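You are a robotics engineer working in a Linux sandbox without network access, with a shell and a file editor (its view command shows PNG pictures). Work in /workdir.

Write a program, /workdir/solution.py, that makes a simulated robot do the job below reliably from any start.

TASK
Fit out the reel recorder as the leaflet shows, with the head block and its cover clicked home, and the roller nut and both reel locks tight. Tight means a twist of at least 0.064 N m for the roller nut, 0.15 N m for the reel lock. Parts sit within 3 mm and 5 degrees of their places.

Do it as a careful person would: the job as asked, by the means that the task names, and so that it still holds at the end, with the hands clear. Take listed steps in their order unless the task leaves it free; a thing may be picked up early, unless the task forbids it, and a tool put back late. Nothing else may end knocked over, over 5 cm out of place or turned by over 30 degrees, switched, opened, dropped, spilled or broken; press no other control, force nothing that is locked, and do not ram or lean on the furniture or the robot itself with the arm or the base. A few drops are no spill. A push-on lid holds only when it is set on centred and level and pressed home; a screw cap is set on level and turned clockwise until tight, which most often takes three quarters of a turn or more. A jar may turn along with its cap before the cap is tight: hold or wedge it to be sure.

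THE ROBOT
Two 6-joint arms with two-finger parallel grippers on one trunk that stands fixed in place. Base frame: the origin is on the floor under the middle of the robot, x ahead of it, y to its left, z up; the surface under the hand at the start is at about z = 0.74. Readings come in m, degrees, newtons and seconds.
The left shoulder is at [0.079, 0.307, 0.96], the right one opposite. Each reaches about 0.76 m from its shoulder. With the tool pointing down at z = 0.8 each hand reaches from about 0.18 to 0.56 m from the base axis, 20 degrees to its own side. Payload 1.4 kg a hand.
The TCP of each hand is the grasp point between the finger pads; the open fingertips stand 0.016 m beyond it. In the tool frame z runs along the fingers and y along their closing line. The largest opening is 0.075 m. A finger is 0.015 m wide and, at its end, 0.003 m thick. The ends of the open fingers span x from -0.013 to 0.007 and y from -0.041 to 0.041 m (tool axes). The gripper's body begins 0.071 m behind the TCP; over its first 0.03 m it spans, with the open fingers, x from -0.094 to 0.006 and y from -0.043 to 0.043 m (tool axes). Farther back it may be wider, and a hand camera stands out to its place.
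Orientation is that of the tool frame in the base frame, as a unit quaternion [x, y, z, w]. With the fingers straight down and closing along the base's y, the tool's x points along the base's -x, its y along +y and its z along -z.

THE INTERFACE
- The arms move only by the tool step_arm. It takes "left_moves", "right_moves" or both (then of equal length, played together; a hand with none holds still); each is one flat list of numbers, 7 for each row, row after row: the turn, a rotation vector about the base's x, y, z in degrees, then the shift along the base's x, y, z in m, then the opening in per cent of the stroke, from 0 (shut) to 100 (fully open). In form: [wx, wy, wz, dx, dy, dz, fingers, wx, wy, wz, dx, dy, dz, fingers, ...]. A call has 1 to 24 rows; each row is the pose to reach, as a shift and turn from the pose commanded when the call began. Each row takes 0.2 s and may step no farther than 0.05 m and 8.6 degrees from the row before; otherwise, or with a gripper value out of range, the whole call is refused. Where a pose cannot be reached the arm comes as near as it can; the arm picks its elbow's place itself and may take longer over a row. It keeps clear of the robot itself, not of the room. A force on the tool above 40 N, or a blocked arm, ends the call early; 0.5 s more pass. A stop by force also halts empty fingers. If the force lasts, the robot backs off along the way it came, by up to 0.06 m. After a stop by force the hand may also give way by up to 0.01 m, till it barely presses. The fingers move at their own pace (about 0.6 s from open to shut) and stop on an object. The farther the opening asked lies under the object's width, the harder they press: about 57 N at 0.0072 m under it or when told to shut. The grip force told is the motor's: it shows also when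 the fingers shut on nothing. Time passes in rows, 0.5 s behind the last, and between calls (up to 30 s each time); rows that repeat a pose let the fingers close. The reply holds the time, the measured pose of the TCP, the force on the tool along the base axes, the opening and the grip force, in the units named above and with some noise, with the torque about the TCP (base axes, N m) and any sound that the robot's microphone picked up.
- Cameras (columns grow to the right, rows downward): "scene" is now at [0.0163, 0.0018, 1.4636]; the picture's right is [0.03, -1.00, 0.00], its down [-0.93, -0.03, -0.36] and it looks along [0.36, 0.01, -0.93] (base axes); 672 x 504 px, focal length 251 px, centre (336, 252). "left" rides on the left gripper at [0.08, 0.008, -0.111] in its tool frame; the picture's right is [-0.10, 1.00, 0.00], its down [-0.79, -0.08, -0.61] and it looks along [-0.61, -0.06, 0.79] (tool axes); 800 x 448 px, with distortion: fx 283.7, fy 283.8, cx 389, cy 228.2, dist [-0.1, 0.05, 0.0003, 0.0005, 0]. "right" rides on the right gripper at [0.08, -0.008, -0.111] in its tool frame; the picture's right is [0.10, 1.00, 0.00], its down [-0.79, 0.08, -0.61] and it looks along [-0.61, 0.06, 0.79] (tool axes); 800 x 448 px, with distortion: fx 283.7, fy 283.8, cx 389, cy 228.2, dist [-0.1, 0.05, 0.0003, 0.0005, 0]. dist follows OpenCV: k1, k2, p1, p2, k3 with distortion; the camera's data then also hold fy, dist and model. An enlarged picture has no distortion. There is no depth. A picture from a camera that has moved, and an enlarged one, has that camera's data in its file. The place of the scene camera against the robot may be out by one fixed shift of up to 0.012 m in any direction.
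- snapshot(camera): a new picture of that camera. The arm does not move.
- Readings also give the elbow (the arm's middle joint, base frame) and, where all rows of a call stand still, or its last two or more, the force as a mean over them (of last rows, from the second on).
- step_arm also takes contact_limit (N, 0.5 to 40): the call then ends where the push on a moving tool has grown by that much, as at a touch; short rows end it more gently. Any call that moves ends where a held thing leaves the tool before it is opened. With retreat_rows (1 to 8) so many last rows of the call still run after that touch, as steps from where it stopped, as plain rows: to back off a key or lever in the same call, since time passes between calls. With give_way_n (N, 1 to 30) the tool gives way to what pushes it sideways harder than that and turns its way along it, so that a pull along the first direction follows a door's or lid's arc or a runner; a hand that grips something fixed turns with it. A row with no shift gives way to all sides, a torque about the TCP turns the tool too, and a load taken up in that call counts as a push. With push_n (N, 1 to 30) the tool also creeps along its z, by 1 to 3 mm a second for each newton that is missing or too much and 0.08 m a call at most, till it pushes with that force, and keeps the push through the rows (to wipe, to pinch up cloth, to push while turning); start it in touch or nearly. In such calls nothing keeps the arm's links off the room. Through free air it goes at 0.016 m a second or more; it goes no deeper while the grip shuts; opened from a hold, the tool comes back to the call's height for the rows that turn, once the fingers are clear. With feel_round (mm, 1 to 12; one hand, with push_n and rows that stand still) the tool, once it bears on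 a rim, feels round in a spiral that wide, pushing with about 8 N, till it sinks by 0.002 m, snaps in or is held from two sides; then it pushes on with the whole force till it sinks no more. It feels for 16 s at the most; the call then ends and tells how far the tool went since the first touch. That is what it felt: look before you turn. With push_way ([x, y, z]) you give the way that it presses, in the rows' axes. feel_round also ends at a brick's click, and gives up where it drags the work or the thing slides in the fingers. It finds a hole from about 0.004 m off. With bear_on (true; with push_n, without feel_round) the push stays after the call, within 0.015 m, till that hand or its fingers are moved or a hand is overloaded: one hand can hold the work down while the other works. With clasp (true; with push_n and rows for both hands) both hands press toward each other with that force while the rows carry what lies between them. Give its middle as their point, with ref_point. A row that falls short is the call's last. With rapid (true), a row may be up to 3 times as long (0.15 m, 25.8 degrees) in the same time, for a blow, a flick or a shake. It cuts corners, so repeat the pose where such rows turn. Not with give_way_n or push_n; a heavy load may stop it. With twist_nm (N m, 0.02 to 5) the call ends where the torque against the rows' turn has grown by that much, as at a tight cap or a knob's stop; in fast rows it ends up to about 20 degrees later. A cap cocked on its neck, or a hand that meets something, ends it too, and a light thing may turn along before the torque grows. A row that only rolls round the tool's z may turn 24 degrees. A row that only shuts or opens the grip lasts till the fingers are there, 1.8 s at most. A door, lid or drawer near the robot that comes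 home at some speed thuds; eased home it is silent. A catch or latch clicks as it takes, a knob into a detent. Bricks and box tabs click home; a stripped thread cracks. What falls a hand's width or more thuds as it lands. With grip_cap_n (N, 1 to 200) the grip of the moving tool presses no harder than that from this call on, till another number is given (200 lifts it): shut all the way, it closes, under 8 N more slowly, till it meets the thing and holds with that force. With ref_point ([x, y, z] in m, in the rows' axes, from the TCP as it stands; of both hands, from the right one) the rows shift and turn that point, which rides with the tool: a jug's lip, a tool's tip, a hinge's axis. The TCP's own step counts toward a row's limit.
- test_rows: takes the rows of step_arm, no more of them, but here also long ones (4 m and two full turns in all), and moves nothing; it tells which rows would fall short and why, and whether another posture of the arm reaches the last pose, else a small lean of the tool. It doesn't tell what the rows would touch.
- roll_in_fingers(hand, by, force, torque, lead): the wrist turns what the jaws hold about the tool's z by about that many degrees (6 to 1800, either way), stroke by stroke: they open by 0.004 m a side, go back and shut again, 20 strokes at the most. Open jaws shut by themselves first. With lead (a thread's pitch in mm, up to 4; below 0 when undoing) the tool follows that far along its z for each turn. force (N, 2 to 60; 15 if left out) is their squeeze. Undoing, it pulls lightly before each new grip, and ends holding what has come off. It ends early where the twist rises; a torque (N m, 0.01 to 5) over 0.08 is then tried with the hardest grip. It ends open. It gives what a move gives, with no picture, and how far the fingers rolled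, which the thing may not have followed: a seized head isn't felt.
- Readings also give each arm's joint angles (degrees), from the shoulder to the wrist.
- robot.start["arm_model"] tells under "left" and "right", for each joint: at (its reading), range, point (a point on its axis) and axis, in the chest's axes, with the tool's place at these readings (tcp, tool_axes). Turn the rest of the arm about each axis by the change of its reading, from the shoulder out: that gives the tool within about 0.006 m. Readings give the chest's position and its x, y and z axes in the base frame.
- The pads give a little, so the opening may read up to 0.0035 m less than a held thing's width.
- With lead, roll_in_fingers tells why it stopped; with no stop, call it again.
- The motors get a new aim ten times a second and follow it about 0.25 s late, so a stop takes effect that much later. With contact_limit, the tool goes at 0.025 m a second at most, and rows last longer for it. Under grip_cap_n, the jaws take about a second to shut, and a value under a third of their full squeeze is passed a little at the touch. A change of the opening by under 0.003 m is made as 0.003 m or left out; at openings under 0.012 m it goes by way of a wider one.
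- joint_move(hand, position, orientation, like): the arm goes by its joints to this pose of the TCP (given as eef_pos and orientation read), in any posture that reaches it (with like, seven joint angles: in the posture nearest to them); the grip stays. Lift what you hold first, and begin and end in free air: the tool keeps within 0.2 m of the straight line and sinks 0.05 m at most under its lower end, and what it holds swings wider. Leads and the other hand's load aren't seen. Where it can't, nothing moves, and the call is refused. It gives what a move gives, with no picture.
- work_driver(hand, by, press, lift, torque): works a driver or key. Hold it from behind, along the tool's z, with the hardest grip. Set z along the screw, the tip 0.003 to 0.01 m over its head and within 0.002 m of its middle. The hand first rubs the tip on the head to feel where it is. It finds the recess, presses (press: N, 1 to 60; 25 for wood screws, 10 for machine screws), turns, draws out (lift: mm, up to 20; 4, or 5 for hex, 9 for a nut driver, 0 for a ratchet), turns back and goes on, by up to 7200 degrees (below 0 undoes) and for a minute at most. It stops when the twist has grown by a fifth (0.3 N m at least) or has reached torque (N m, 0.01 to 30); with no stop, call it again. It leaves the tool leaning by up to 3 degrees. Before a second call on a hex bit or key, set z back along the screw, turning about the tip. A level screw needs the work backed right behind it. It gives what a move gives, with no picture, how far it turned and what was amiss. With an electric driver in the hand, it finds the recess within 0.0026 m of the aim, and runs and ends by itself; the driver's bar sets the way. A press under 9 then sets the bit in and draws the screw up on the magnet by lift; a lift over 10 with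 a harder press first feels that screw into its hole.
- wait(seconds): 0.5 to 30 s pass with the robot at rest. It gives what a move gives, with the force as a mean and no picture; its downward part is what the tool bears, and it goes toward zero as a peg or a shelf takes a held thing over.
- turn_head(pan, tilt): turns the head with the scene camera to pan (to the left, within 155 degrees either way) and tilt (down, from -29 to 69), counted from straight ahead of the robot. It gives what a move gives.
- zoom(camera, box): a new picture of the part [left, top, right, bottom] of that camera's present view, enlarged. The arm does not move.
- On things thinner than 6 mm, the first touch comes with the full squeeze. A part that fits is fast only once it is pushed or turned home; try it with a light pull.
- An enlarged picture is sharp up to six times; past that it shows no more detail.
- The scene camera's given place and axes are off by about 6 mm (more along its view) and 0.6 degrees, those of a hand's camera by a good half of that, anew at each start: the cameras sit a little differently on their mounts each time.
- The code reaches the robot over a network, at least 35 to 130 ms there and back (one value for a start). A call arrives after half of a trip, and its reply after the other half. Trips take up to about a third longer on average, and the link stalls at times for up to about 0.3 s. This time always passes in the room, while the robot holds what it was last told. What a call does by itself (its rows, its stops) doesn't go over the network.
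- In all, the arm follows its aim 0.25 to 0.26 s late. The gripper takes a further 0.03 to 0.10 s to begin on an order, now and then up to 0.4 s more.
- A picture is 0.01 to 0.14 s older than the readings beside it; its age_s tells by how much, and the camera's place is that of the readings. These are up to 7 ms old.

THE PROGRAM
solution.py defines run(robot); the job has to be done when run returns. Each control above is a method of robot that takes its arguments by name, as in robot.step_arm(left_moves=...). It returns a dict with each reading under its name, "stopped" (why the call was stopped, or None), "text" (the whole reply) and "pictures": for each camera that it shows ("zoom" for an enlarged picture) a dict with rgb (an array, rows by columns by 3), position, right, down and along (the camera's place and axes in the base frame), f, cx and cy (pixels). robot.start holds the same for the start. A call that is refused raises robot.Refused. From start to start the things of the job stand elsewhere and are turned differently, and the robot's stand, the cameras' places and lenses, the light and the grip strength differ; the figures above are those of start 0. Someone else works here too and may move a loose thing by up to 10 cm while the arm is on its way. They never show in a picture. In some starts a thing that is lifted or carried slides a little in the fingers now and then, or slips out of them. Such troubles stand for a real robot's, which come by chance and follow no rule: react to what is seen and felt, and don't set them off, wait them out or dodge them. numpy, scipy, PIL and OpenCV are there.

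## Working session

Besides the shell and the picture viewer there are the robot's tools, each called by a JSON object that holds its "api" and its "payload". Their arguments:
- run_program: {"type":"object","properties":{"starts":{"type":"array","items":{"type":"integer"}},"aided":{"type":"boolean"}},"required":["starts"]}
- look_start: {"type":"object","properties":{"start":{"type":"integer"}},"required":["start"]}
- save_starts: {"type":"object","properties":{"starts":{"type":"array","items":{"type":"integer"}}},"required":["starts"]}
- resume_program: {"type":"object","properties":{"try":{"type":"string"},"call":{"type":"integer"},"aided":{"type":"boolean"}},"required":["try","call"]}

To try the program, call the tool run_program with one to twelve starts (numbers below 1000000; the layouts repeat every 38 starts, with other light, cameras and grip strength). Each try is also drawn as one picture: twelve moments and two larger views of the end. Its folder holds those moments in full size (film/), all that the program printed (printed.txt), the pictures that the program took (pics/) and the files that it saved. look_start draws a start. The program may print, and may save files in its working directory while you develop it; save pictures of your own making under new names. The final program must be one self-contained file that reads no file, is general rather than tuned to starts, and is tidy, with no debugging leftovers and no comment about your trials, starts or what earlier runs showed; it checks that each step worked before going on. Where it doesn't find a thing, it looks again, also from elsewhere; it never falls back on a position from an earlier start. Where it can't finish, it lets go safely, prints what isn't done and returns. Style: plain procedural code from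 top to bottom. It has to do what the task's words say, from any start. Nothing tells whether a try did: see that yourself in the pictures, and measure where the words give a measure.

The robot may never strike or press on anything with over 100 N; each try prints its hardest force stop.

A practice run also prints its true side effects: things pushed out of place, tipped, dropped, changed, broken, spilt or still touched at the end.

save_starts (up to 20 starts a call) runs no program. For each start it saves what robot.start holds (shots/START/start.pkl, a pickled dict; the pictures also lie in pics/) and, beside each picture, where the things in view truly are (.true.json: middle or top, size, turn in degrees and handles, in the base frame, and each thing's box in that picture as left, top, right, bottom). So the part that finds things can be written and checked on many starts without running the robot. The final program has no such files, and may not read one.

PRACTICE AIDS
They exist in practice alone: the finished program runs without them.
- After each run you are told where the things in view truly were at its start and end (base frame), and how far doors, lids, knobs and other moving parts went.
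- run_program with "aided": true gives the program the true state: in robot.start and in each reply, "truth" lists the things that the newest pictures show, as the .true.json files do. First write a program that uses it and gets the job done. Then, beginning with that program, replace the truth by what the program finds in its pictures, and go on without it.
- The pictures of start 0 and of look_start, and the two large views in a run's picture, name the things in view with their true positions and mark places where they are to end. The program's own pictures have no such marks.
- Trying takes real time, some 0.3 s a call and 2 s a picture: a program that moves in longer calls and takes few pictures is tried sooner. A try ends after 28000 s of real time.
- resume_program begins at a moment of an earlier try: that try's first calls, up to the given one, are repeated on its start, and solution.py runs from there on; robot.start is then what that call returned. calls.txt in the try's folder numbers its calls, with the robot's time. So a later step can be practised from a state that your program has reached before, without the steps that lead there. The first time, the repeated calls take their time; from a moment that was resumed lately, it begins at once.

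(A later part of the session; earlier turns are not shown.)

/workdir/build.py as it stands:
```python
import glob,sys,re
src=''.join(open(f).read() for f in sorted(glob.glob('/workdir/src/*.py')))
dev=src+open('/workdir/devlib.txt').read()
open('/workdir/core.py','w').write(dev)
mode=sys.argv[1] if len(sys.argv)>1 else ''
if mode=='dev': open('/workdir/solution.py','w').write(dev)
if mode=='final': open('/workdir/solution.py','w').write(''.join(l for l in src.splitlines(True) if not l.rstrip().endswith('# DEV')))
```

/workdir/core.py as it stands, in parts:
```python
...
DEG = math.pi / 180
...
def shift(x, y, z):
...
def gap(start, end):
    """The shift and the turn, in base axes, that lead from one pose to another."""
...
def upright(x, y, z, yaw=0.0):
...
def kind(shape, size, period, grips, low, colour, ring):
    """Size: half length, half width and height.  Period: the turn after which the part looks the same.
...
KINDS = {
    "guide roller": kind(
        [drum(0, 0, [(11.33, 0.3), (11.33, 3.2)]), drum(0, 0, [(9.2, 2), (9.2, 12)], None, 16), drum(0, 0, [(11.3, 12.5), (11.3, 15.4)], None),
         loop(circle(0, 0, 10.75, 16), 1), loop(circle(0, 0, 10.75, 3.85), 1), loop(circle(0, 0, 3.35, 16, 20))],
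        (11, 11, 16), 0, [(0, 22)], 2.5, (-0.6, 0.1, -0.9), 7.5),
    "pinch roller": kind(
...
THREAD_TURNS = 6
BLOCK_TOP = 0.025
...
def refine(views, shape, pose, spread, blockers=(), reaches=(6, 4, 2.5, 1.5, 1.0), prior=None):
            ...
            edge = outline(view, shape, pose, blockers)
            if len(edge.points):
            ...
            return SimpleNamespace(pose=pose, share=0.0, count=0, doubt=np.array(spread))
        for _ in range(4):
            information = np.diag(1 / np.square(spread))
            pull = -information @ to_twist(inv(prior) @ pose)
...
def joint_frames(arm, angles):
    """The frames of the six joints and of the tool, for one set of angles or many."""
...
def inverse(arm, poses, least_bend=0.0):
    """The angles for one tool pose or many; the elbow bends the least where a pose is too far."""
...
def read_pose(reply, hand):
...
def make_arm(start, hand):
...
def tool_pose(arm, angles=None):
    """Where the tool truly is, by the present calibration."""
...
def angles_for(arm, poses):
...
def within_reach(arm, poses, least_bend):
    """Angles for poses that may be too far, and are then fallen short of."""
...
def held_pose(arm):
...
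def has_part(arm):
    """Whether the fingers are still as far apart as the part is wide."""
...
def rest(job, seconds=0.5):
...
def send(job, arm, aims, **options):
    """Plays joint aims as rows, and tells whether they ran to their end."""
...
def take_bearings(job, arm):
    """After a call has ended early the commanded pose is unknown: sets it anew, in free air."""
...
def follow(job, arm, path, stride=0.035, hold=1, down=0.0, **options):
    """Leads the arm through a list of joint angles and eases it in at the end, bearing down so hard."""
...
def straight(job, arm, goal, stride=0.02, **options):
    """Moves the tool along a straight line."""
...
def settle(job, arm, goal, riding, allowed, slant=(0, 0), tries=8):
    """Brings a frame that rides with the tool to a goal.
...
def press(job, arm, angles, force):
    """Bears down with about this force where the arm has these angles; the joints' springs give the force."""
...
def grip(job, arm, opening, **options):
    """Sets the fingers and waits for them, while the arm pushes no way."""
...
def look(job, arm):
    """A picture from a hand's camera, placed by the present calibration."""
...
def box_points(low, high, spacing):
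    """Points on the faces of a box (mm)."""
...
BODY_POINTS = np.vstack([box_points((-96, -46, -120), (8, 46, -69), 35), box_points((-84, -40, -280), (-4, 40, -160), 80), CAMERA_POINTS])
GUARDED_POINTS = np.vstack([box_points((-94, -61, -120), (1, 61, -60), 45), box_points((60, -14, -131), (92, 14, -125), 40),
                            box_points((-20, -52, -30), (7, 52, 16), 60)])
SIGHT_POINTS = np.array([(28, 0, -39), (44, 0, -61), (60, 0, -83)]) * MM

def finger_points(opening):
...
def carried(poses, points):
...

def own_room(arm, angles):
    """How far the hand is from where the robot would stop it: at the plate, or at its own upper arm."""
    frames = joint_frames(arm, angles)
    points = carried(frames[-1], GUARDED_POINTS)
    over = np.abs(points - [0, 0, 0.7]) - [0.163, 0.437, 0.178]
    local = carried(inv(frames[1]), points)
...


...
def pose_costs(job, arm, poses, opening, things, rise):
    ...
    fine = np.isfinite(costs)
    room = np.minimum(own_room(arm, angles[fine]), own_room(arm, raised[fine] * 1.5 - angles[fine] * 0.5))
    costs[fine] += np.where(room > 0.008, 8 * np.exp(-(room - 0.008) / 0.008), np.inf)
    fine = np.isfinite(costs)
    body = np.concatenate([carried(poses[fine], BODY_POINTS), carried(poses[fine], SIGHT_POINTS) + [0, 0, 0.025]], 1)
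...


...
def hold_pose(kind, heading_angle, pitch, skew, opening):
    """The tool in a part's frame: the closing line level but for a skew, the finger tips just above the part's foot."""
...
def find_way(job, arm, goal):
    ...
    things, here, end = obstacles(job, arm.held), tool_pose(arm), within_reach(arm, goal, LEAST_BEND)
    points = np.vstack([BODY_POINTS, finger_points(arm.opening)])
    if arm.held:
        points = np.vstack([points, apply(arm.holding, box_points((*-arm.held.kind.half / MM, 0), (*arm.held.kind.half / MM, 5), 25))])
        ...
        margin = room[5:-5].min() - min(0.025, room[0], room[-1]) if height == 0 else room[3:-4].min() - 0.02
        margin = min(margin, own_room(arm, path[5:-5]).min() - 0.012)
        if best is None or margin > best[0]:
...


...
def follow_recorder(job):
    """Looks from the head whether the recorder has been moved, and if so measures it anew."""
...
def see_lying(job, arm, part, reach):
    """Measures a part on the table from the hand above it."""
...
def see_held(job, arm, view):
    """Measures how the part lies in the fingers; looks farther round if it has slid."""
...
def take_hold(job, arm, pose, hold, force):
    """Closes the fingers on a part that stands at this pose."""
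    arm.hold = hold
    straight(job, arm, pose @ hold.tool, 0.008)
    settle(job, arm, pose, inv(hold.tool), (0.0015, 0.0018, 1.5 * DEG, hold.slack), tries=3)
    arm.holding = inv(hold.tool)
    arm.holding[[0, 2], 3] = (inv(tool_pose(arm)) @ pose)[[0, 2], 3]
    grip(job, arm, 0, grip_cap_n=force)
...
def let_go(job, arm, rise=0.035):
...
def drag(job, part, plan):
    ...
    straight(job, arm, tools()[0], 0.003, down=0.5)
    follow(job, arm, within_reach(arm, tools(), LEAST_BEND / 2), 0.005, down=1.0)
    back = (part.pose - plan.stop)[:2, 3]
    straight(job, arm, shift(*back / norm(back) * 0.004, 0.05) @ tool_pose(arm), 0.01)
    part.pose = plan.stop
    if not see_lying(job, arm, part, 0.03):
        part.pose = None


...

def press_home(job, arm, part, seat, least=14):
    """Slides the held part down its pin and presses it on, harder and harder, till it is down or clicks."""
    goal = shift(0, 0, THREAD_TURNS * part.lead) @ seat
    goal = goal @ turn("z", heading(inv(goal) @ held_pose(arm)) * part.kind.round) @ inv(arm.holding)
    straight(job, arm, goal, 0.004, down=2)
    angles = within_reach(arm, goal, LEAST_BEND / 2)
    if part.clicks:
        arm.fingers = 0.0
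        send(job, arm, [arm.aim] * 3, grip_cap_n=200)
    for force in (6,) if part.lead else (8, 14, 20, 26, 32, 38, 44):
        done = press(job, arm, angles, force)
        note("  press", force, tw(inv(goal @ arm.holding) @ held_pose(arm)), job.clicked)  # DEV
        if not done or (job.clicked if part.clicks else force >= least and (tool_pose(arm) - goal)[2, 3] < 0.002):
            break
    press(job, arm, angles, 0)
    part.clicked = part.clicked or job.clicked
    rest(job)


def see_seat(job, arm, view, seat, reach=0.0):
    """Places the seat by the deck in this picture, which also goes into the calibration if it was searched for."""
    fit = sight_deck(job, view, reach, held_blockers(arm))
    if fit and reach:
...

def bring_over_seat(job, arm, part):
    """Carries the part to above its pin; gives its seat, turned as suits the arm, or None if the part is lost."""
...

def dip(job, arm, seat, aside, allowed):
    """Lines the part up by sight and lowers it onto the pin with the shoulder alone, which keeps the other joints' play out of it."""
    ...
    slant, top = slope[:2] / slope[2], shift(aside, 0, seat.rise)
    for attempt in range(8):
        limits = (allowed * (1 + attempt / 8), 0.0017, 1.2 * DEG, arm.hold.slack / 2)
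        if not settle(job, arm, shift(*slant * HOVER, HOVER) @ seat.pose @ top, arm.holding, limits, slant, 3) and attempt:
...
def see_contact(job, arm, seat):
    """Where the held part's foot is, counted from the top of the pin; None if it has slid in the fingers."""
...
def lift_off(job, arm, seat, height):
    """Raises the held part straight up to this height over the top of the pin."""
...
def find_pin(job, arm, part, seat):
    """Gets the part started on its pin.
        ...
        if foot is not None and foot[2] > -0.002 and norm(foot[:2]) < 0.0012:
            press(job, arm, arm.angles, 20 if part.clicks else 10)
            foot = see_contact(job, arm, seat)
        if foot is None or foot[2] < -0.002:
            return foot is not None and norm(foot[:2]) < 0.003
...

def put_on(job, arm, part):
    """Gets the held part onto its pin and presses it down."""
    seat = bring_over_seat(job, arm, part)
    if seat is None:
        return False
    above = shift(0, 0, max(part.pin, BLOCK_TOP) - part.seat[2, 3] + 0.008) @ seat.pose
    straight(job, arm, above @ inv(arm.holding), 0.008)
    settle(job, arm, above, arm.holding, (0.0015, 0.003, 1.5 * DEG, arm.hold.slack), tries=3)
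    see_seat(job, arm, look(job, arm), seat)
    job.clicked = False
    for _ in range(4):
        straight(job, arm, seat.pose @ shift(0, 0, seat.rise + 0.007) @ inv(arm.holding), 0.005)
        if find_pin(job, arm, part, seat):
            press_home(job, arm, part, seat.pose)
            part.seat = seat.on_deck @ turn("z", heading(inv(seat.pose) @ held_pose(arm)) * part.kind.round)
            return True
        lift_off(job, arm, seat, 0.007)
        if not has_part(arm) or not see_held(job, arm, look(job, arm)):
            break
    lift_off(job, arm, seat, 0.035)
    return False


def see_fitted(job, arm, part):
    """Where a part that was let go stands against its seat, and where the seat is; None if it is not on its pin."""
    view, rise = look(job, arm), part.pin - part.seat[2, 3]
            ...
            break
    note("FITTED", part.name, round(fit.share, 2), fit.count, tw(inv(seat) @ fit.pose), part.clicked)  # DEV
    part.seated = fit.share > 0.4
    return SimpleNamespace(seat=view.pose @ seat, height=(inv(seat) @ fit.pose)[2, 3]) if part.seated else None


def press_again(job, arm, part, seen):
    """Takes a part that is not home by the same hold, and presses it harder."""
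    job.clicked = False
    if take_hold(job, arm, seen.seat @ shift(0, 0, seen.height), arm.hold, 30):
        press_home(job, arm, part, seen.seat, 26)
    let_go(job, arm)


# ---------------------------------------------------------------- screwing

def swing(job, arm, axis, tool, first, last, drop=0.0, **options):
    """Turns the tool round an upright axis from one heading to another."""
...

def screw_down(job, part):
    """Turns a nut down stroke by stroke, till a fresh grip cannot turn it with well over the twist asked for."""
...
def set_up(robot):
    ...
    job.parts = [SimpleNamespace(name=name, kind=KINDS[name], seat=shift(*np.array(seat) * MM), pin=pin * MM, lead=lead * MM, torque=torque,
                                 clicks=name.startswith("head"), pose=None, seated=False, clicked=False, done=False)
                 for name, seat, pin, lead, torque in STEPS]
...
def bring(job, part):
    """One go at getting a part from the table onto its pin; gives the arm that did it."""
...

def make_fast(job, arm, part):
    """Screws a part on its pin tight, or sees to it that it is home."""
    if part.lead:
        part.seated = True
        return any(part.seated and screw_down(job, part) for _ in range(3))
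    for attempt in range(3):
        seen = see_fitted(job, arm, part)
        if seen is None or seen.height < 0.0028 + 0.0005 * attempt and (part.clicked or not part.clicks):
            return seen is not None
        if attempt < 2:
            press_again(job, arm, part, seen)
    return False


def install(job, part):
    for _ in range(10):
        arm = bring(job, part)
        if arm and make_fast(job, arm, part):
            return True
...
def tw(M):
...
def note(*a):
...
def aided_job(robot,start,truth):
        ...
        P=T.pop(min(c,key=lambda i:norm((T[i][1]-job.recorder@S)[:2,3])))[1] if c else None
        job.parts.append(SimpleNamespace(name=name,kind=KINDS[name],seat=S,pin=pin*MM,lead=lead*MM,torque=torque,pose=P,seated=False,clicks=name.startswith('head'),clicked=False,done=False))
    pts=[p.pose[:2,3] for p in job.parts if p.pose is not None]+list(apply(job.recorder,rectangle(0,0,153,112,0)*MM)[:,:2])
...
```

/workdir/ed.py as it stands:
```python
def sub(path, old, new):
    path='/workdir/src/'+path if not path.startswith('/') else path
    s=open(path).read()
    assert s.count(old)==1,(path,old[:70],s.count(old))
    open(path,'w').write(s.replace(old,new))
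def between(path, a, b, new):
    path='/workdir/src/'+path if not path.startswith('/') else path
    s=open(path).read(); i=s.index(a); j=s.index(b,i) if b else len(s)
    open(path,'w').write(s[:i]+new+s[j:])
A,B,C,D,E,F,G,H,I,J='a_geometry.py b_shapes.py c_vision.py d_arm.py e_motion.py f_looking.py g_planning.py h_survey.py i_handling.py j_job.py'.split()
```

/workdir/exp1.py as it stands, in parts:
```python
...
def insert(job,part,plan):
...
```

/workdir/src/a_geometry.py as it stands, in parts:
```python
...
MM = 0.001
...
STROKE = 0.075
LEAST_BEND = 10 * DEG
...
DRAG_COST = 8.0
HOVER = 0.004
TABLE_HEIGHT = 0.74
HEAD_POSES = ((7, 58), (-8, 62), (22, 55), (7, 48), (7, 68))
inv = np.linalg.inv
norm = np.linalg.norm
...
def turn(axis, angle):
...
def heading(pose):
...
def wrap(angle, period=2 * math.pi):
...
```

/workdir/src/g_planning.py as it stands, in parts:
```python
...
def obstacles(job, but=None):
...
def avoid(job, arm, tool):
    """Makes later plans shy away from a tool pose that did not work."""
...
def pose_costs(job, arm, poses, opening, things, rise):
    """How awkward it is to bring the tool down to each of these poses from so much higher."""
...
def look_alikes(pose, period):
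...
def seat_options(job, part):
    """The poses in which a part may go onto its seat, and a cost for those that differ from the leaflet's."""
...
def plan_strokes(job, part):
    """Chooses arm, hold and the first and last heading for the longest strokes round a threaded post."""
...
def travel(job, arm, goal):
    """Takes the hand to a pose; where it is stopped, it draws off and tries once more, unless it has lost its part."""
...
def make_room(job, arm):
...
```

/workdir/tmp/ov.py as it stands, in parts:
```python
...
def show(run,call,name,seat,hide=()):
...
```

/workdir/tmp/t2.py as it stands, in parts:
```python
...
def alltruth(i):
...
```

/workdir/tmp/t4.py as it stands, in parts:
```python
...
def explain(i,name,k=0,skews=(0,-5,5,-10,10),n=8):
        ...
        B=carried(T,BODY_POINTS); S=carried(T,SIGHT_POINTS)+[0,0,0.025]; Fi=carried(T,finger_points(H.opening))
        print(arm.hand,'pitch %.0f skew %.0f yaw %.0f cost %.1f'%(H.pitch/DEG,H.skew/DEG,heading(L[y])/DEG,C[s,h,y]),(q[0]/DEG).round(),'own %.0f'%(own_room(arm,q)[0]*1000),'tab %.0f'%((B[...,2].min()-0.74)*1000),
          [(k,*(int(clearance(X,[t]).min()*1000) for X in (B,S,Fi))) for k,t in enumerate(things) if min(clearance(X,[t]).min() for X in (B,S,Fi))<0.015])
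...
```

```bash
cd /workdir; cp solution.py solution_020.py; cat > solution.py <<'E'
import sys; sys.path.insert(0,'/workdir')
from core import *
def run(robot):
    arm=make_arm(robot.start,'left'); here=read_pose(robot.start,'left')
    for op in (100,44,0):
      for skew in (-20,):
        T=upright(0.24,-0.02,0.78,0)@hold_pose(KINDS['roller nut'],0,0,skew*DEG,0.033)
        poses=[shift(0.05,0,0.15)@T,T]+[shift(-0.003*k,0,0)@T for k in range(1,20)]
        rows=[float(v) for P in poses for v in (*gap(here,P)[3:]/DEG,*gap(here,P)[:3],op)]
        r=robot.test_rows(left_moves=rows)
        print(op,skew,r['text'][:500]); print([round(float(own_room(arm,inverse(arm,P)))*1000) for P in poses])
    robot.step_arm(left_moves=[0,0,0,0,0,0,30]*5)
    r=robot.test_rows(left_moves=rows); print(r['text'][:500])
E
```

```text
(no output)
```

{"api": "run_program", "payload": {"starts": [47]}}

```text
start 47: the program ran to its end; ended at 3 s after 5 calls; force stops 0; side effects: none; picture: runs/021_start47/film.png
truly, at the start (base frame, m): reel recorder middle [0.401, 0.053, 0.79], turned -85.0 degrees; guide roller middle [0.28, 0.368, 0.748], turned -151.0 degrees; guide roller middle [0.628, -0.288, 0.748], turned -172.0 degrees; rubber pinch roller middle [0.442, 0.519, 0.746], turned -115.0 degrees; red tape reel middle [0.358, -0.353, 0.746], turned 74.0 degrees; empty blue reel middle [0.449, 0.31, 0.746], turned -88.0 degrees; head block middle [0.587, 0.371, 0.749], turned 142.0 degrees; head cover middle [0.416, -0.206, 0.756], turned 39.0 degrees; roller nut middle [0.219, -0.053, 0.747], turned 101.0 degrees; reel lock middle [0.602, 0.481, 0.749], turned 165.0 degrees; reel lock middle [0.502, -0.26, 0.749], turned -103.0 degrees
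truly, at the end (base frame, m): reel recorder middle [0.401, 0.053, 0.79], turned -85.0 degrees; guide roller middle [0.28, 0.368, 0.748], turned -151.0 degrees; guide roller middle [0.628, -0.288, 0.748], turned -172.0 degrees; rubber pinch roller middle [0.442, 0.519, 0.746], turned -115.0 degrees; red tape reel middle [0.358, -0.353, 0.746], turned 74.0 degrees; empty blue reel middle [0.449, 0.31, 0.746], turned -88.0 degrees; head block middle [0.587, 0.371, 0.749], turned 142.0 degrees; head cover middle [0.416, -0.206, 0.756], turned 39.0 degrees; roller nut middle [0.219, -0.053, 0.747], turned 101.0 degrees; reel lock middle [0.602, 0.481, 0.749], turned 165.0 degrees; reel lock middle [0.502, -0.26, 0.749], turned -103.0 degrees
100 -20 left hand would fall short: row 1, 2, 3, 4, 5, 6, 7, 8, 9, 10, 11, 12, 13, 14, 15, 16, 17, 18, 19, 20, 21 (row 1: joint 4 at its end (1 is at the shoulder); short by 0.082 m and 16.0 degrees; no clear posture reaches the last pose from here)
[73, 26, 23, 20, 17, 14, 11, 8, 5, 2, -1, -4, -7, -10, -13, -16, -19, -22, -25, -28, -31]
44 -20 left hand would fall short: row 1, 2, 3, 4, 5, 6, 7, 8, 9, 10, 11, 12, 13, 14, 15, 16, 17, 18, 19, 20, 21 (row 1: joint 4 at its end (1 is at the shoulder); short by 0.082 m and 16.0 degrees; no clear posture reaches the last pose from here)
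[73, 26, 23, 20, 17, 14, 11, 8, 5, 2, -1, -4, -7, -10, -13, -16, -19, -22, -25, -28, -31]
0 -20 left hand would fall short: row 1, 2, 3, 4, 5, 6, 7, 8, 9, 10, 11, 12, 13, 14, 15, 16, 17, 18, 19, 20, 21 (row 1: joint 4 at its end (1 is at the shoulder); short by 0.082 m and 16.0 degrees; no clear posture reaches the last pose from here)
[73, 26, 23, 20, 17, 14, 11, 8, 5, 2, -1, -4, -7, -10, -13, -16, -19, -22, -25, -28, -31]
left hand would fall short: row 1, 2, 3, 4, 5, 6, 7, 8, 9, 10, 11, 12, 13, 14, 15, 16, 17, 18, 19, 20, 21 (row 1: joint 4 at its end (1 is at the shoulder); short by 0.082 m and 16.0 degrees; no clear posture reaches the last pose from here; it does with the tool turned by [-14.0, 0.0, 5.0] degrees about the base axes)
```

```bash
cd /workdir; cat > solution.py <<'E'
import sys; sys.path.insert(0,'/workdir')
from core import *
def run(robot):
    arm=make_arm(robot.start,'left'); here=read_pose(robot.start,'left')
    for op in (100,44,0):
      for skew in (-20,):
        T=upright(0.24,-0.02,0.78,0)@hold_pose(KINDS['roller nut'],0,0,skew*DEG,0.033)
        poses=[shift(0.1,0.2,0.05)@T,shift(0.06,0.05,0.0)@T,T]+[shift(-0.003*k,0,0)@T for k in range(1,20)]
        rows=[float(v) for P in poses for v in (*gap(here,P)[3:]/DEG,*gap(here,P)[:3],op)]
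        r=robot.test_rows(left_moves=rows)
        print(op,skew,r['text'][:300]); print([round(float(own_room(arm,inverse(arm,P)))*1000) for P in poses], inverse(arm,T)/DEG)
    robot.step_arm(left_moves=[0,0,0,0,0,0,30]*5)
    r=robot.test_rows(left_moves=rows); print(r['text'][:300])
E
```

```text
(no output)
```

{"api": "run_program", "payload": {"starts": [47]}}

```text
start 47: the program ran to its end; ended at 3 s after 5 calls; force stops 0; side effects: none; picture: runs/022_start47/film.png
truly, at the start (base frame, m): reel recorder middle [0.401, 0.053, 0.79], turned -85.0 degrees; guide roller middle [0.28, 0.368, 0.748], turned -151.0 degrees; guide roller middle [0.628, -0.288, 0.748], turned -172.0 degrees; rubber pinch roller middle [0.442, 0.519, 0.746], turned -115.0 degrees; red tape reel middle [0.358, -0.353, 0.746], turned 74.0 degrees; empty blue reel middle [0.449, 0.31, 0.746], turned -88.0 degrees; head block middle [0.587, 0.371, 0.749], turned 142.0 degrees; head cover middle [0.416, -0.206, 0.756], turned 39.0 degrees; roller nut middle [0.219, -0.053, 0.747], turned 101.0 degrees; reel lock middle [0.602, 0.481, 0.749], turned 165.0 degrees; reel lock middle [0.502, -0.26, 0.749], turned -103.0 degrees
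truly, at the end (base frame, m): reel recorder middle [0.401, 0.053, 0.79], turned -85.0 degrees; guide roller middle [0.28, 0.368, 0.748], turned -151.0 degrees; guide roller middle [0.628, -0.288, 0.748], turned -172.0 degrees; rubber pinch roller middle [0.442, 0.519, 0.746], turned -115.0 degrees; red tape reel middle [0.358, -0.353, 0.746], turned 74.0 degrees; empty blue reel middle [0.449, 0.31, 0.746], turned -88.0 degrees; head block middle [0.587, 0.371, 0.749], turned 142.0 degrees; head cover middle [0.416, -0.206, 0.756], turned 39.0 degrees; roller nut middle [0.219, -0.053, 0.747], turned 101.0 degrees; reel lock middle [0.602, 0.481, 0.749], turned 165.0 degrees; reel lock middle [0.502, -0.26, 0.749], turned -103.0 degrees
100 -20 left hand would fall short: row 3, 4, 5, 6, 7, 8, 9, 10, 11, 12, 13, 14, 15, 16, 17, 18, 19, 20, 21, 22 (row 3: the arm would meet the other arm; short by 0.03 m and 0.0 degrees; no clear posture reaches the last pose from here)
[126, 86, 26, 23, 20, 17, 14, 11, 8, 5, 2, -1, -4, -7, -10, -13, -16, -19, -22, -25, -28, -31] [-56.48  48.65  65.02  77.69  16.57  35.18]
44 -20 left hand would fall short: row 3, 4, 5, 6, 7, 8, 9, 10, 11, 12, 13, 14, 15, 16, 17, 18, 19, 20, 21, 22 (row 3: the arm would meet the other arm; short by 0.03 m and 0.0 degrees; no clear posture reaches the last pose from here)
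[126, 86, 26, 23, 20, 17, 14, 11, 8, 5, 2, -1, -4, -7, -10, -13, -16, -19, -22, -25, -28, -31] [-56.48  48.65  65.02  77.69  16.57  35.18]
0 -20 left hand would fall short: row 3, 4, 5, 6, 7, 8, 9, 10, 11, 12, 13, 14, 15, 16, 17, 18, 19, 20, 21, 22 (row 3: the arm would meet the other arm; short by 0.03 m and 0.0 degrees; no clear posture reaches the last pose from here)
[126, 86, 26, 23, 20, 17, 14, 11, 8, 5, 2, -1, -4, -7, -10, -13, -16, -19, -22, -25, -28, -31] [-56.48  48.65  65.02  77.69  16.57  35.18]
left hand would fall short: row 3, 4, 5, 6, 7, 8, 9, 10, 11, 12, 13, 14, 15, 16, 17, 18, 19, 20, 21, 22 (row 3: the arm would meet the other arm; short by 0.03 m and 0.0 degrees; no clear posture reaches the last pose from here; it does with the tool turned by [-14.0, 0.0, 5.0] degrees about the bas
```

```bash
cd /workdir; sed -i 's/T=upright(0.24,-0.02,0.78,0)/T=upright(0.24,0.0,0.78,0)/; s/^    arm=make_arm/    robot.step_arm(right_moves=[v for k in range(1,8) for v in (0,0,0,0,-0.035*k,0,100)])\n    arm=make_arm/' solution.py; cat solution.py | head -8
```

```text
import sys; sys.path.insert(0,'/workdir')
from core import *
def run(robot):
    robot.step_arm(right_moves=[v for k in range(1,8) for v in (0,0,0,0,-0.035*k,0,100)])
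    arm=make_arm(robot.start,'left'); here=read_pose(robot.start,'left')
    for op in (100,44,0):
      for skew in (-20,):
        T=upright(0.24,0.0,0.78,0)@hold_pose(KINDS['roller nut'],0,0,skew*DEG,0.033)
```

{"api": "run_program", "payload": {"starts": [47]}}

```text
start 47: the program ran to its end; ended at 5 s after 6 calls; force stops 0; side effects: none; picture: runs/023_start47/film.png
truly, at the start (base frame, m): reel recorder middle [0.401, 0.053, 0.79], turned -85.0 degrees; guide roller middle [0.28, 0.368, 0.748], turned -151.0 degrees; guide roller middle [0.628, -0.288, 0.748], turned -172.0 degrees; rubber pinch roller middle [0.442, 0.519, 0.746], turned -115.0 degrees; red tape reel middle [0.358, -0.353, 0.746], turned 74.0 degrees; empty blue reel middle [0.449, 0.31, 0.746], turned -88.0 degrees; head block middle [0.587, 0.371, 0.749], turned 142.0 degrees; head cover middle [0.416, -0.206, 0.756], turned 39.0 degrees; roller nut middle [0.219, -0.053, 0.747], turned 101.0 degrees; reel lock middle [0.602, 0.481, 0.749], turned 165.0 degrees; reel lock middle [0.502, -0.26, 0.749], turned -103.0 degrees
truly, at the end (base frame, m): reel recorder middle [0.401, 0.053, 0.79], turned -85.0 degrees; guide roller middle [0.28, 0.368, 0.748], turned -151.0 degrees; guide roller middle [0.628, -0.288, 0.748], turned -172.0 degrees; rubber pinch roller middle [0.442, 0.519, 0.746], turned -115.0 degrees; red tape reel middle [0.358, -0.353, 0.746], turned 74.0 degrees; empty blue reel middle [0.449, 0.31, 0.746], turned -88.0 degrees; head block middle [0.587, 0.371, 0.749], turned 142.0 degrees; head cover middle [0.416, -0.206, 0.756], turned 39.0 degrees; roller nut middle [0.219, -0.053, 0.747], turned 101.0 degrees; reel lock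 middle [0.602, 0.481, 0.749], turned 165.0 degrees; reel lock middle [0.502, -0.26, 0.749], turned -103.0 degrees
100 -20 left hand would fall short: row 16, 17, 18, 19, 20, 21, 22 (row 16: the arm would meet the robot's body; short by 0.004 m and 0.0 degrees; no clear posture reaches the last pose from here)
[126, 86, 26, 23, 20, 17, 14, 11, 8, 5, 2, -1, -4, -7, -10, -13, -16, -19, -22, -25, -28, -31] [-54.97  45.28  71.27  75.25  16.26  36.72]
44 -20 left hand would fall short: row 16, 17, 18, 19, 20, 21, 22 (row 16: the arm would meet the robot's body; short by 0.004 m and 0.0 degrees; no clear posture reaches the last pose from here)
[126, 86, 26, 23, 20, 17, 14, 11, 8, 5, 2, -1, -4, -7, -10, -13, -16, -19, -22, -25, -28, -31] [-54.97  45.28  71.27  75.25  16.26  36.72]
0 -20 left hand would fall short: row 16, 17, 18, 19, 20, 21, 22 (row 16: the arm would meet the robot's body; short by 0.004 m and 0.0 degrees; no clear posture reaches the last pose from here)
[126, 86, 26, 23, 20, 17, 14, 11, 8, 5, 2, -1, -4, -7, -10, -13, -16, -19, -22, -25, -28, -31] [-54.97  45.28  71.27  75.25  16.26  36.72]
every row is in reach
```

```bash
cd /workdir; cp solution_020.py solution.py; cat > tmp/e3.py <<'E'
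import sys; sys.path.insert(0,'/workdir')
from ed import *
between(G,'GUARDED_POINTS = ','SIGHT_POINTS = ','')
sub(G,'''def own_room(arm, angles):
    """How far the hand is from where the robot would stop it: at the plate, or at its own upper arm."""
    frames = joint_frames(arm, angles)
    points = carried(frames[-1], GUARDED_POINTS)
''','''def own_room(arm, angles, opening):
    """How far the hand is from where the robot would stop it: at the plate, or at its own upper arm."""
    frames, tips, body = joint_frames(arm, angles), opening / MM / 2 + 14.5, max(46, opening / MM / 2 + 23.5)
    points = carried(frames[-1], np.vstack([box_points((-94, -body, -120), (1, body, -60), 45), box_points((60, -14, -131), (92, 14, -125), 40),
                                            box_points((-20, -tips, -30), (7, tips, 16), 60)]))
''')
sub(G,'''    room = np.minimum(own_room(arm, angles[fine]), own_room(arm, raised[fine] * 1.5 - angles[fine] * 0.5))
    costs[fine] += np.where(room > 0.008, 8 * np.exp(-(room - 0.008) / 0.008), np.inf)
''','''    room = np.minimum(own_room(arm, angles[fine], opening), own_room(arm, raised[fine] * 1.5 - angles[fine] * 0.5, opening))
    costs[fine] += np.where(room > 0.004, 8 * np.exp(-(room - 0.008) / 0.008), np.inf)
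''')
sub(G,'''    points = np.vstack([BODY_POINTS, finger_points(arm.opening)])
''','''    opening = arm.opening if arm.held else arm.fingers / 100 * STROKE
    points = np.vstack([BODY_POINTS, finger_points(opening)])
''')
sub(G,'own_room(arm, path[5:-5]).min()','own_room(arm, path[5:-5], opening).min()')
E
python3 tmp/e3.py; python3 build.py; cd tmp; sed -i 's/own_room(arm,q)/own_room(arm,q,H.opening)/' t4.py; cat > t7.py <<'E'
from t4 import *
explain(9,'roller nut',skews=range(-20,21,5),n=10)
for i in range(20):
    T=[t for t in alltruth(i) if t['name']!='reel recorder']; t=min(T,key=lambda t:t['centre'][0]-t['size'][1]/2); print(i,t['name'],t['centre'],end=' | ')
E
python3 t7.py; python3 t3.py 9
```

```text
right pitch 6 skew 10 yaw -179 cost 2.4 [ 55.  31. 105.  45. -12. -36.] own 23 tab 81 []
right pitch 12 skew 10 yaw -179 cost 2.5 [ 53.  28. 110.  38. -15. -36.] own 23 tab 80 []
right pitch 12 skew 10 yaw 176 cost 2.5 [ 53.  27. 111.  37. -15. -32.] own 21 tab 80 []
left pitch -6 skew -10 yaw 1 cost 2.5 [-65.  57.  60.  73.   7.  25.] own 23 tab 72 []
left pitch 6 skew -10 yaw 11 cost 2.5 [-62.  45.  80.  53.  11.  16.] own 21 tab 81 []
left pitch 0 skew -10 yaw 1 cost 2.5 [-64.  51.  69.  64.   9.  25.] own 23 tab 82 []
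right pitch 6 skew 10 yaw 176 cost 2.5 [ 55.  31. 105.  44. -12. -31.] own 22 tab 81 []
left pitch 6 skew -10 yaw 6 cost 2.6 [-63.  46.  78.  54.  11.  21.] own 22 tab 81 []
left pitch 0 skew -10 yaw 6 cost 2.6 [-64.  51.  70.  63.   9.  21.] own 23 tab 82 []
right pitch 18 skew 10 yaw -179 cost 2.7 [ 51.  25. 116.  32. -19. -37.] own 22 tab 77 []
0 reel lock [0.315, 0.295, 0.749] | 1 empty blue reel [0.343, 0.37, 0.746] | 2 guide roller [0.265, 0.331, 0.748] | 3 empty blue reel [0.28, 0.259, 0.746] | 4 reel lock [0.296, 0.045, 0.749] | 5 red tape reel [0.45, -0.168, 0.746] | 6 head block [0.304, 0.307, 0.749] | 7 reel lock [0.364, -0.244, 0.749] | 8 guide roller [0.205, -0.211, 0.748] | 9 roller nut [0.219, -0.053, 0.747] | 10 head cover [0.237, -0.286, 0.756] | 11 head block [0.226, 0.518, 0.749] | 12 reel lock [0.268, -0.219, 0.749] | 13 guide roller [0.205, -0.444, 0.748] | 14 guide roller [0.25, -0.217, 0.748] | 15 reel lock [0.272, 0.407, 0.749] | 16 reel lock [0.21, -0.18, 0.749] | 17 red tape reel [0.3, -0.057, 0.746] | 18 roller nut [0.334, -0.212, 0.747] | 19 red tape reel [0.334, -0.076, 0.746] | 9 [618. 111.] gui l0s0:1|gui r24s0:4|blo l18s0:11> l0s0:1|cov r6s0:2|pin l0s0:2|nut l-12s0:10|red r30s0:8|blu l12s0:3|loc l24s0:5|loc r12s0:3 21.1
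```

```bash
cd /workdir; cat > tmp/e4.py <<'E'
import sys; sys.path.insert(0,'/workdir')
from ed import *
# blocked descents
sub(I,'''    straight(job, arm, pose @ hold.tool, 0.008)
    settle(''','''    straight(job, arm, pose @ hold.tool, 0.008)
    if (tool_pose(arm) - pose @ hold.tool)[2, 3] > BLOCKED:
        return False
    settle(''')
sub(A,'HOVER = 0.004\n','HOVER = 0.004\nBLOCKED = 0.007\n')
sub(I,'''    follow(job, arm, within_reach(arm, tools(), LEAST_BEND / 2), 0.005, down=1.0)
    back = (part.pose - plan.stop)[:2, 3]
    straight(job, arm, shift(*back / norm(back) * 0.004, 0.05) @ tool_pose(arm), 0.01)
    part.pose = plan.stop
    if not see_lying(job, arm, part, 0.03):
        part.pose = None
''','''    path, back = tools(), (part.pose - plan.stop)[:2, 3]
    if (tool_pose(arm) - path[0])[2, 3] < BLOCKED:
        follow(job, arm, within_reach(arm, path, LEAST_BEND / 2), 0.005, down=1.0)
        part.pose = plan.stop
    straight(job, arm, shift(*back / norm(back) * 0.004, 0.05) @ tool_pose(arm), 0.01)
    avoid(job, arm, path[0])
    if not see_lying(job, arm, part, 0.03):
        part.pose = None
''')
between(I,'def press_home(','def see_seat(','''def press_home(job, arm, part, seat, least=14):
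    """Slides the held part down its pin and presses it on, harder and harder; tells whether it got down or clicked."""
    goal = shift(0, 0, THREAD_TURNS * part.lead) @ seat
    goal = goal @ turn("z", heading(inv(goal) @ held_pose(arm)) * part.kind.round) @ inv(arm.holding)
    straight(job, arm, goal, 0.004, down=2)
    angles = within_reach(arm, goal, LEAST_BEND / 2)
    if part.clicks:
        arm.fingers = 0.0
        send(job, arm, [arm.aim] * 3, grip_cap_n=200)
    for force in (6,) if part.lead else (8, 14, 20, 26, 32, 38, 44):
        finished = job.clicked or press(job, arm, angles, force)
        short = (tool_pose(arm) - goal)[2, 3] + GIVE * force
        home = job.clicked if part.clicks else short < 0.0025 if part.lead else short < 0.004 and force >= least
        note("  press", force, tw(inv(goal @ arm.holding) @ held_pose(arm)), job.clicked, home)  # DEV
        if home or not finished:
            break
    press(job, arm, angles if home else arm.angles, 0)
    rest(job)
    return job.clicked if part.clicks else home


''')
sub(A,'HOVER = 0.004\n','HOVER = 0.004\nGIVE = 0.00015\n')
between(I,'def bring_over_seat(','def dip(','''def choose_seat(job, arm, part):
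    """The held part's seat, turned as suits the arm; None if the arm cannot get the part there."""
    poses, unlike = seat_options(job, part)
    things, tools = obstacles(job, part), poses @ inv(arm.holding)
    costs = np.minimum(pose_costs(job, arm, tools, arm.hold.opening, things, 0.035),
                       pose_costs(job, arm, poses @ arm.hold.tool, arm.hold.opening, things, 0.035) + 2)
    costs += unlike + 1.2 * np.cos(angles_for(arm, tools)[:, 5]) ** 2 * (not part.kind.period)
    pose = poses[costs.argmin()]
    return SimpleNamespace(pose=pose, on_deck=inv(job.recorder) @ pose, rise=part.pin - part.seat[2, 3]) if costs.min() < np.inf else None


def bring_over_seat(job, arm, part):
    """Carries the part to above its pin and gives its seat; None if the part is lost or the deck does not show."""
    for attempt in range(2):
        seat = choose_seat(job, arm, part)
        make_room(job, arm)
        if seat is None or not travel(job, arm, over_seat(part, seat, 0.025) @ inv(arm.holding)):
            return None
        rest(job)
        view = look(job, arm)
        if not has_part(arm) or not see_held(job, arm, view):
            return None
        if see_seat(job, arm, view, seat, 0.015):
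            return seat
        avoid(job, arm, seat.pose @ inv(arm.holding))
        follow_recorder(job)
    return None


''')
sub(I,'''def choose_seat(''','''def over_seat(part, seat, height):
    """The part's pose so high over its pin, and over the head block where it is to cover that."""
    return shift(0, 0, max(part.pin, BLOCK_TOP) - part.seat[2, 3] + height) @ seat.pose


def choose_seat(''')
sub(I,'''    for attempt in range(8):
        limits = (allowed * (1 + attempt / 8),''','''    for attempt in range(5):
        limits = (allowed * (1 + attempt / 6),''')
sub(I,'''            press(job, arm, arm.angles, 20 if part.clicks else 10)
''','''            press(job, arm, arm.angles, 20 if part.clicks else 10)
            press(job, arm, arm.angles, 0)
''')
sub(I,'''    for _ in range(4):
        lift_off(job, arm, seat, HOVER)''','''    for _ in range(3):
        lift_off(job, arm, seat, HOVER)''')
between(I,'def put_on(','def see_fitted(','''def put_on(job, arm, part):
    """Gets the held part onto its pin and presses it down."""
    seat = bring_over_seat(job, arm, part)
    if seat is None:
        return False
    straight(job, arm, over_seat(part, seat, 0.008) @ inv(arm.holding), 0.008)
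    settle(job, arm, over_seat(part, seat, 0.008), arm.holding, (0.0015, 0.003, 1.5 * DEG, arm.hold.slack), tries=3)
    see_seat(job, arm, look(job, arm), seat)
    job.clicked = False
    for _ in range(3):
        straight(job, arm, seat.pose @ shift(0, 0, seat.rise + 0.007) @ inv(arm.holding), 0.005)
        if find_pin(job, arm, part, seat):
            part.home = press_home(job, arm, part, seat.pose)
            if part.home or not part.lead:
                part.seat = seat.on_deck @ turn("z", heading(inv(seat.pose) @ held_pose(arm)) * part.kind.round)
                return True
        lift_off(job, arm, seat, 0.007)
        if not has_part(arm) or not see_held(job, arm, look(job, arm)):
            break
    avoid(job, arm, tool_pose(arm))
    lift_off(job, arm, seat, 0.035)
    return False


''')
sub(I,'''part.clicked)  # DEV
    part.seated = fit.share > 0.4
    return SimpleNamespace(seat=view.pose @ seat, height=(inv(seat) @ fit.pose)[2, 3]) if part.seated else None
''','''part.home)  # DEV
    part.seated = fit.share > 0.4
    return SimpleNamespace(seat=view.pose @ seat, height=np.clip((inv(seat) @ fit.pose)[2, 3], 0, rise)) if part.seated else None


def check_fitted(job, arm, part):
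    """Looks for a part on its pin from where the hand is, and then from other sides."""
    seen = see_fitted(job, arm, part)
    for _ in range(2):
        if seen is None:
            avoid(job, arm, tool_pose(arm))
            tools = look_alikes(job.recorder @ part.seat, 0) @ arm.hold.tool
            tool = tools[pose_costs(job, arm, tools, arm.hold.opening, obstacles(job, part), 0.035).argmin()]
            travel(job, arm, shift(0, 0, 0.04) @ tool)
            rest(job)
            seen = see_fitted(job, arm, part)
    return seen
''')
between(I,'def press_again(','# ---------------------------------------------------------------- screwing','''def press_again(job, arm, part, seen):
    """Takes a part that is not home by the same hold, and presses it harder."""
    job.clicked = False
    travel(job, arm, shift(0, 0, 0.035) @ seen.seat @ arm.hold.tool)
    if take_hold(job, arm, seen.seat @ shift(0, 0, seen.height), arm.hold, 30):
        part.home = press_home(job, arm, part, seen.seat, 20)
    let_go(job, arm)


''')
between(I,'def screw_down(',None,'''def stroke(job, arm, part, plan, axis):
    """Turns the gripped nut as far as the wrist or the twist allows, and lets go of it; gives the angle and whether the twist ended it."""
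    tool, middle = plan.hold.tool, plan.first - plan.span / 2
    begin = middle + wrap(heading(inv(axis) @ tool_pose(arm) @ inv(tool)) - middle)
    swing(job, arm, axis, tool, begin, plan.first - plan.span, part.lead * plan.span / (2 * math.pi), down=2, twist_nm=1.5 * part.torque)
    end = middle + wrap(heading(inv(axis) @ tool_pose(arm) @ inv(tool)) - middle)
    stalled = "torque" in (job.reply["stopped"] or "")
    note("  stroke", stalled, "turned %.0f total %.0f" % ((begin - end) / DEG, (part.turned + begin - end) / DEG), job.reply[arm.hand + "_ft_torque"], job.reply["stopped"])  # DEV
    grip(job, arm, plan.hold.opening - 0.004)
    take_bearings(job, arm)
    swing(job, arm, axis, tool, end, plan.first)
    return begin - end, stalled


def screw_down(job, part):
    """Turns a nut down stroke by stroke, till fresh grips cannot turn it with well over the twist asked for.

    The twist also rises by chance, so the more of the thread is left, the more stalls in a row it takes.
    """
    plan = plan_strokes(job, part)
    if plan is None:
        return False
    arm, thread, stalls = plan.arm, THREAD_TURNS * 2 * math.pi, 0
    note("STROKES", arm.hand, round(plan.hold.pitch / DEG), round(plan.span / DEG), round(plan.cost, 1))  # DEV
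    make_room(job, arm)
    arm.hold, arm.fingers = plan.hold, 100 * plan.hold.opening / STROKE
    travel(job, arm, job.recorder @ part.seat @ shift(0, 0, 0.035) @ turn("z", plan.first) @ plan.hold.tool)
    rest(job)
    seen = check_fitted(job, arm, part)
    if seen is None:
        return False
    foot, tight = upright(*seen.seat[:3, 3], heading(seen.seat)), False
    travel(job, arm, foot @ shift(0, 0, 0.035) @ turn("z", plan.first) @ plan.hold.tool)
    for _ in range(int(1.3 * thread / plan.span) + 4):
        axis = foot @ shift(0, 0, part.lead * max(0.0, thread - part.turned) / (2 * math.pi))
        if tight or not take_hold(job, arm, axis @ turn("z", plan.first), plan.hold, 25):
            break
        angle, stalled = stroke(job, arm, part, plan, axis)
        part.turned += angle
        stalls = stalled * (1 + stalls * (angle < 35 * DEG))
        tight = stalls >= (2 if part.turned > thread - 10 * DEG else 3 if part.turned > thread - 160 * DEG else 5)
    avoid(job, arm, tool_pose(arm))
    let_go(job, arm)
    seen = check_fitted(job, arm, part)
    return tight and seen is not None and (part.turned > 0.9 * thread or seen.height < 0.003)
''')
between(J,'def make_fast(','def install(','''def make_fast(job, arm, part):
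    """Screws a part on its pin tight, or sees to it that it is home."""
    if part.lead:
        part.seated = True
        return any(part.seated and screw_down(job, part) for _ in range(3))
    for attempt in range(3):
        seen = check_fitted(job, arm, part)
        if seen is None or part.home and (part.clicks or attempt or seen.height < 0.0065):
            return seen is not None
        if attempt < 2:
            press_again(job, arm, part, seen)
    return False


''')
sub(J,'seated=False, clicked=False, done=False','seated=False, home=False, turned=0.0, done=False')
sub(J,'''    for _ in range(10):''','''    for _ in range(8):''')
E
python3 tmp/e4.py; sed -i 's/clicked=False,done=False/home=False,turned=0.0,done=False/' devlib.txt; python3 build.py dev; python3 -m pyflakes solution.py 2>/dev/null | head; grep -n "is on\|^def travel" -A12 src/g_planning.py | tail -16
```

```text
198-    for arm, index in itertools.product(job.arms, np.argsort(costs)[:25]):
199-        if costs[index] < best.cost:
--
301:def travel(job, arm, goal):
302-    """Takes the hand to a pose; where it is stopped, it draws off and tries once more, unless it has lost its part."""
303-    for attempt in range(2):
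304-        take_bearings(job, arm)
305-        if attempt:
306-            rest(job)
307-            if arm.held and not has_part(arm):
308-                break
309-            follow(job, arm, way_up(arm, tool_pose(arm), tool_pose(arm)[2, 3] + 0.04, 0.0))
310-            take_bearings(job, arm)
311-        if follow(job, arm, find_way(job, arm, goal), hold=2):
312-            return True
313-    return False
```

```bash
cd /workdir; cat > tmp/e5.py <<'E'
import sys; sys.path.insert(0,'/workdir')
from ed import *
sub(I,'finished = job.clicked or press(job, arm, angles, force)','finished = part.clicks and job.clicked or press(job, arm, angles, force)')
sub(I,'''            press(job, arm, arm.angles, 0)
            foot = see_contact(job, arm, seat)
''','''            press(job, arm, arm.angles, 0)
            if part.clicks and job.clicked:
                return True
            foot = see_contact(job, arm, seat)
''')
sub(I,'''    job.clicked = False
    for _ in range(3):
        straight(''','''    for _ in range(3):
        job.clicked = False
        straight(''')
sub(I,'''    avoid(job, arm, tool_pose(arm))
    let_go(job, arm)
    seen = check''','''    if not tight:
        avoid(job, arm, tool_pose(arm))
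    let_go(job, arm)
    seen = check''')
sub(J,'''        arm = bring(job, part)
''','''        if job.robot.n > 2200: break  # DEV
        arm = bring(job, part)
''')
E
python3 tmp/e5.py; python3 build.py dev; python3 -c "import solution"
```

```text
(no output)
```

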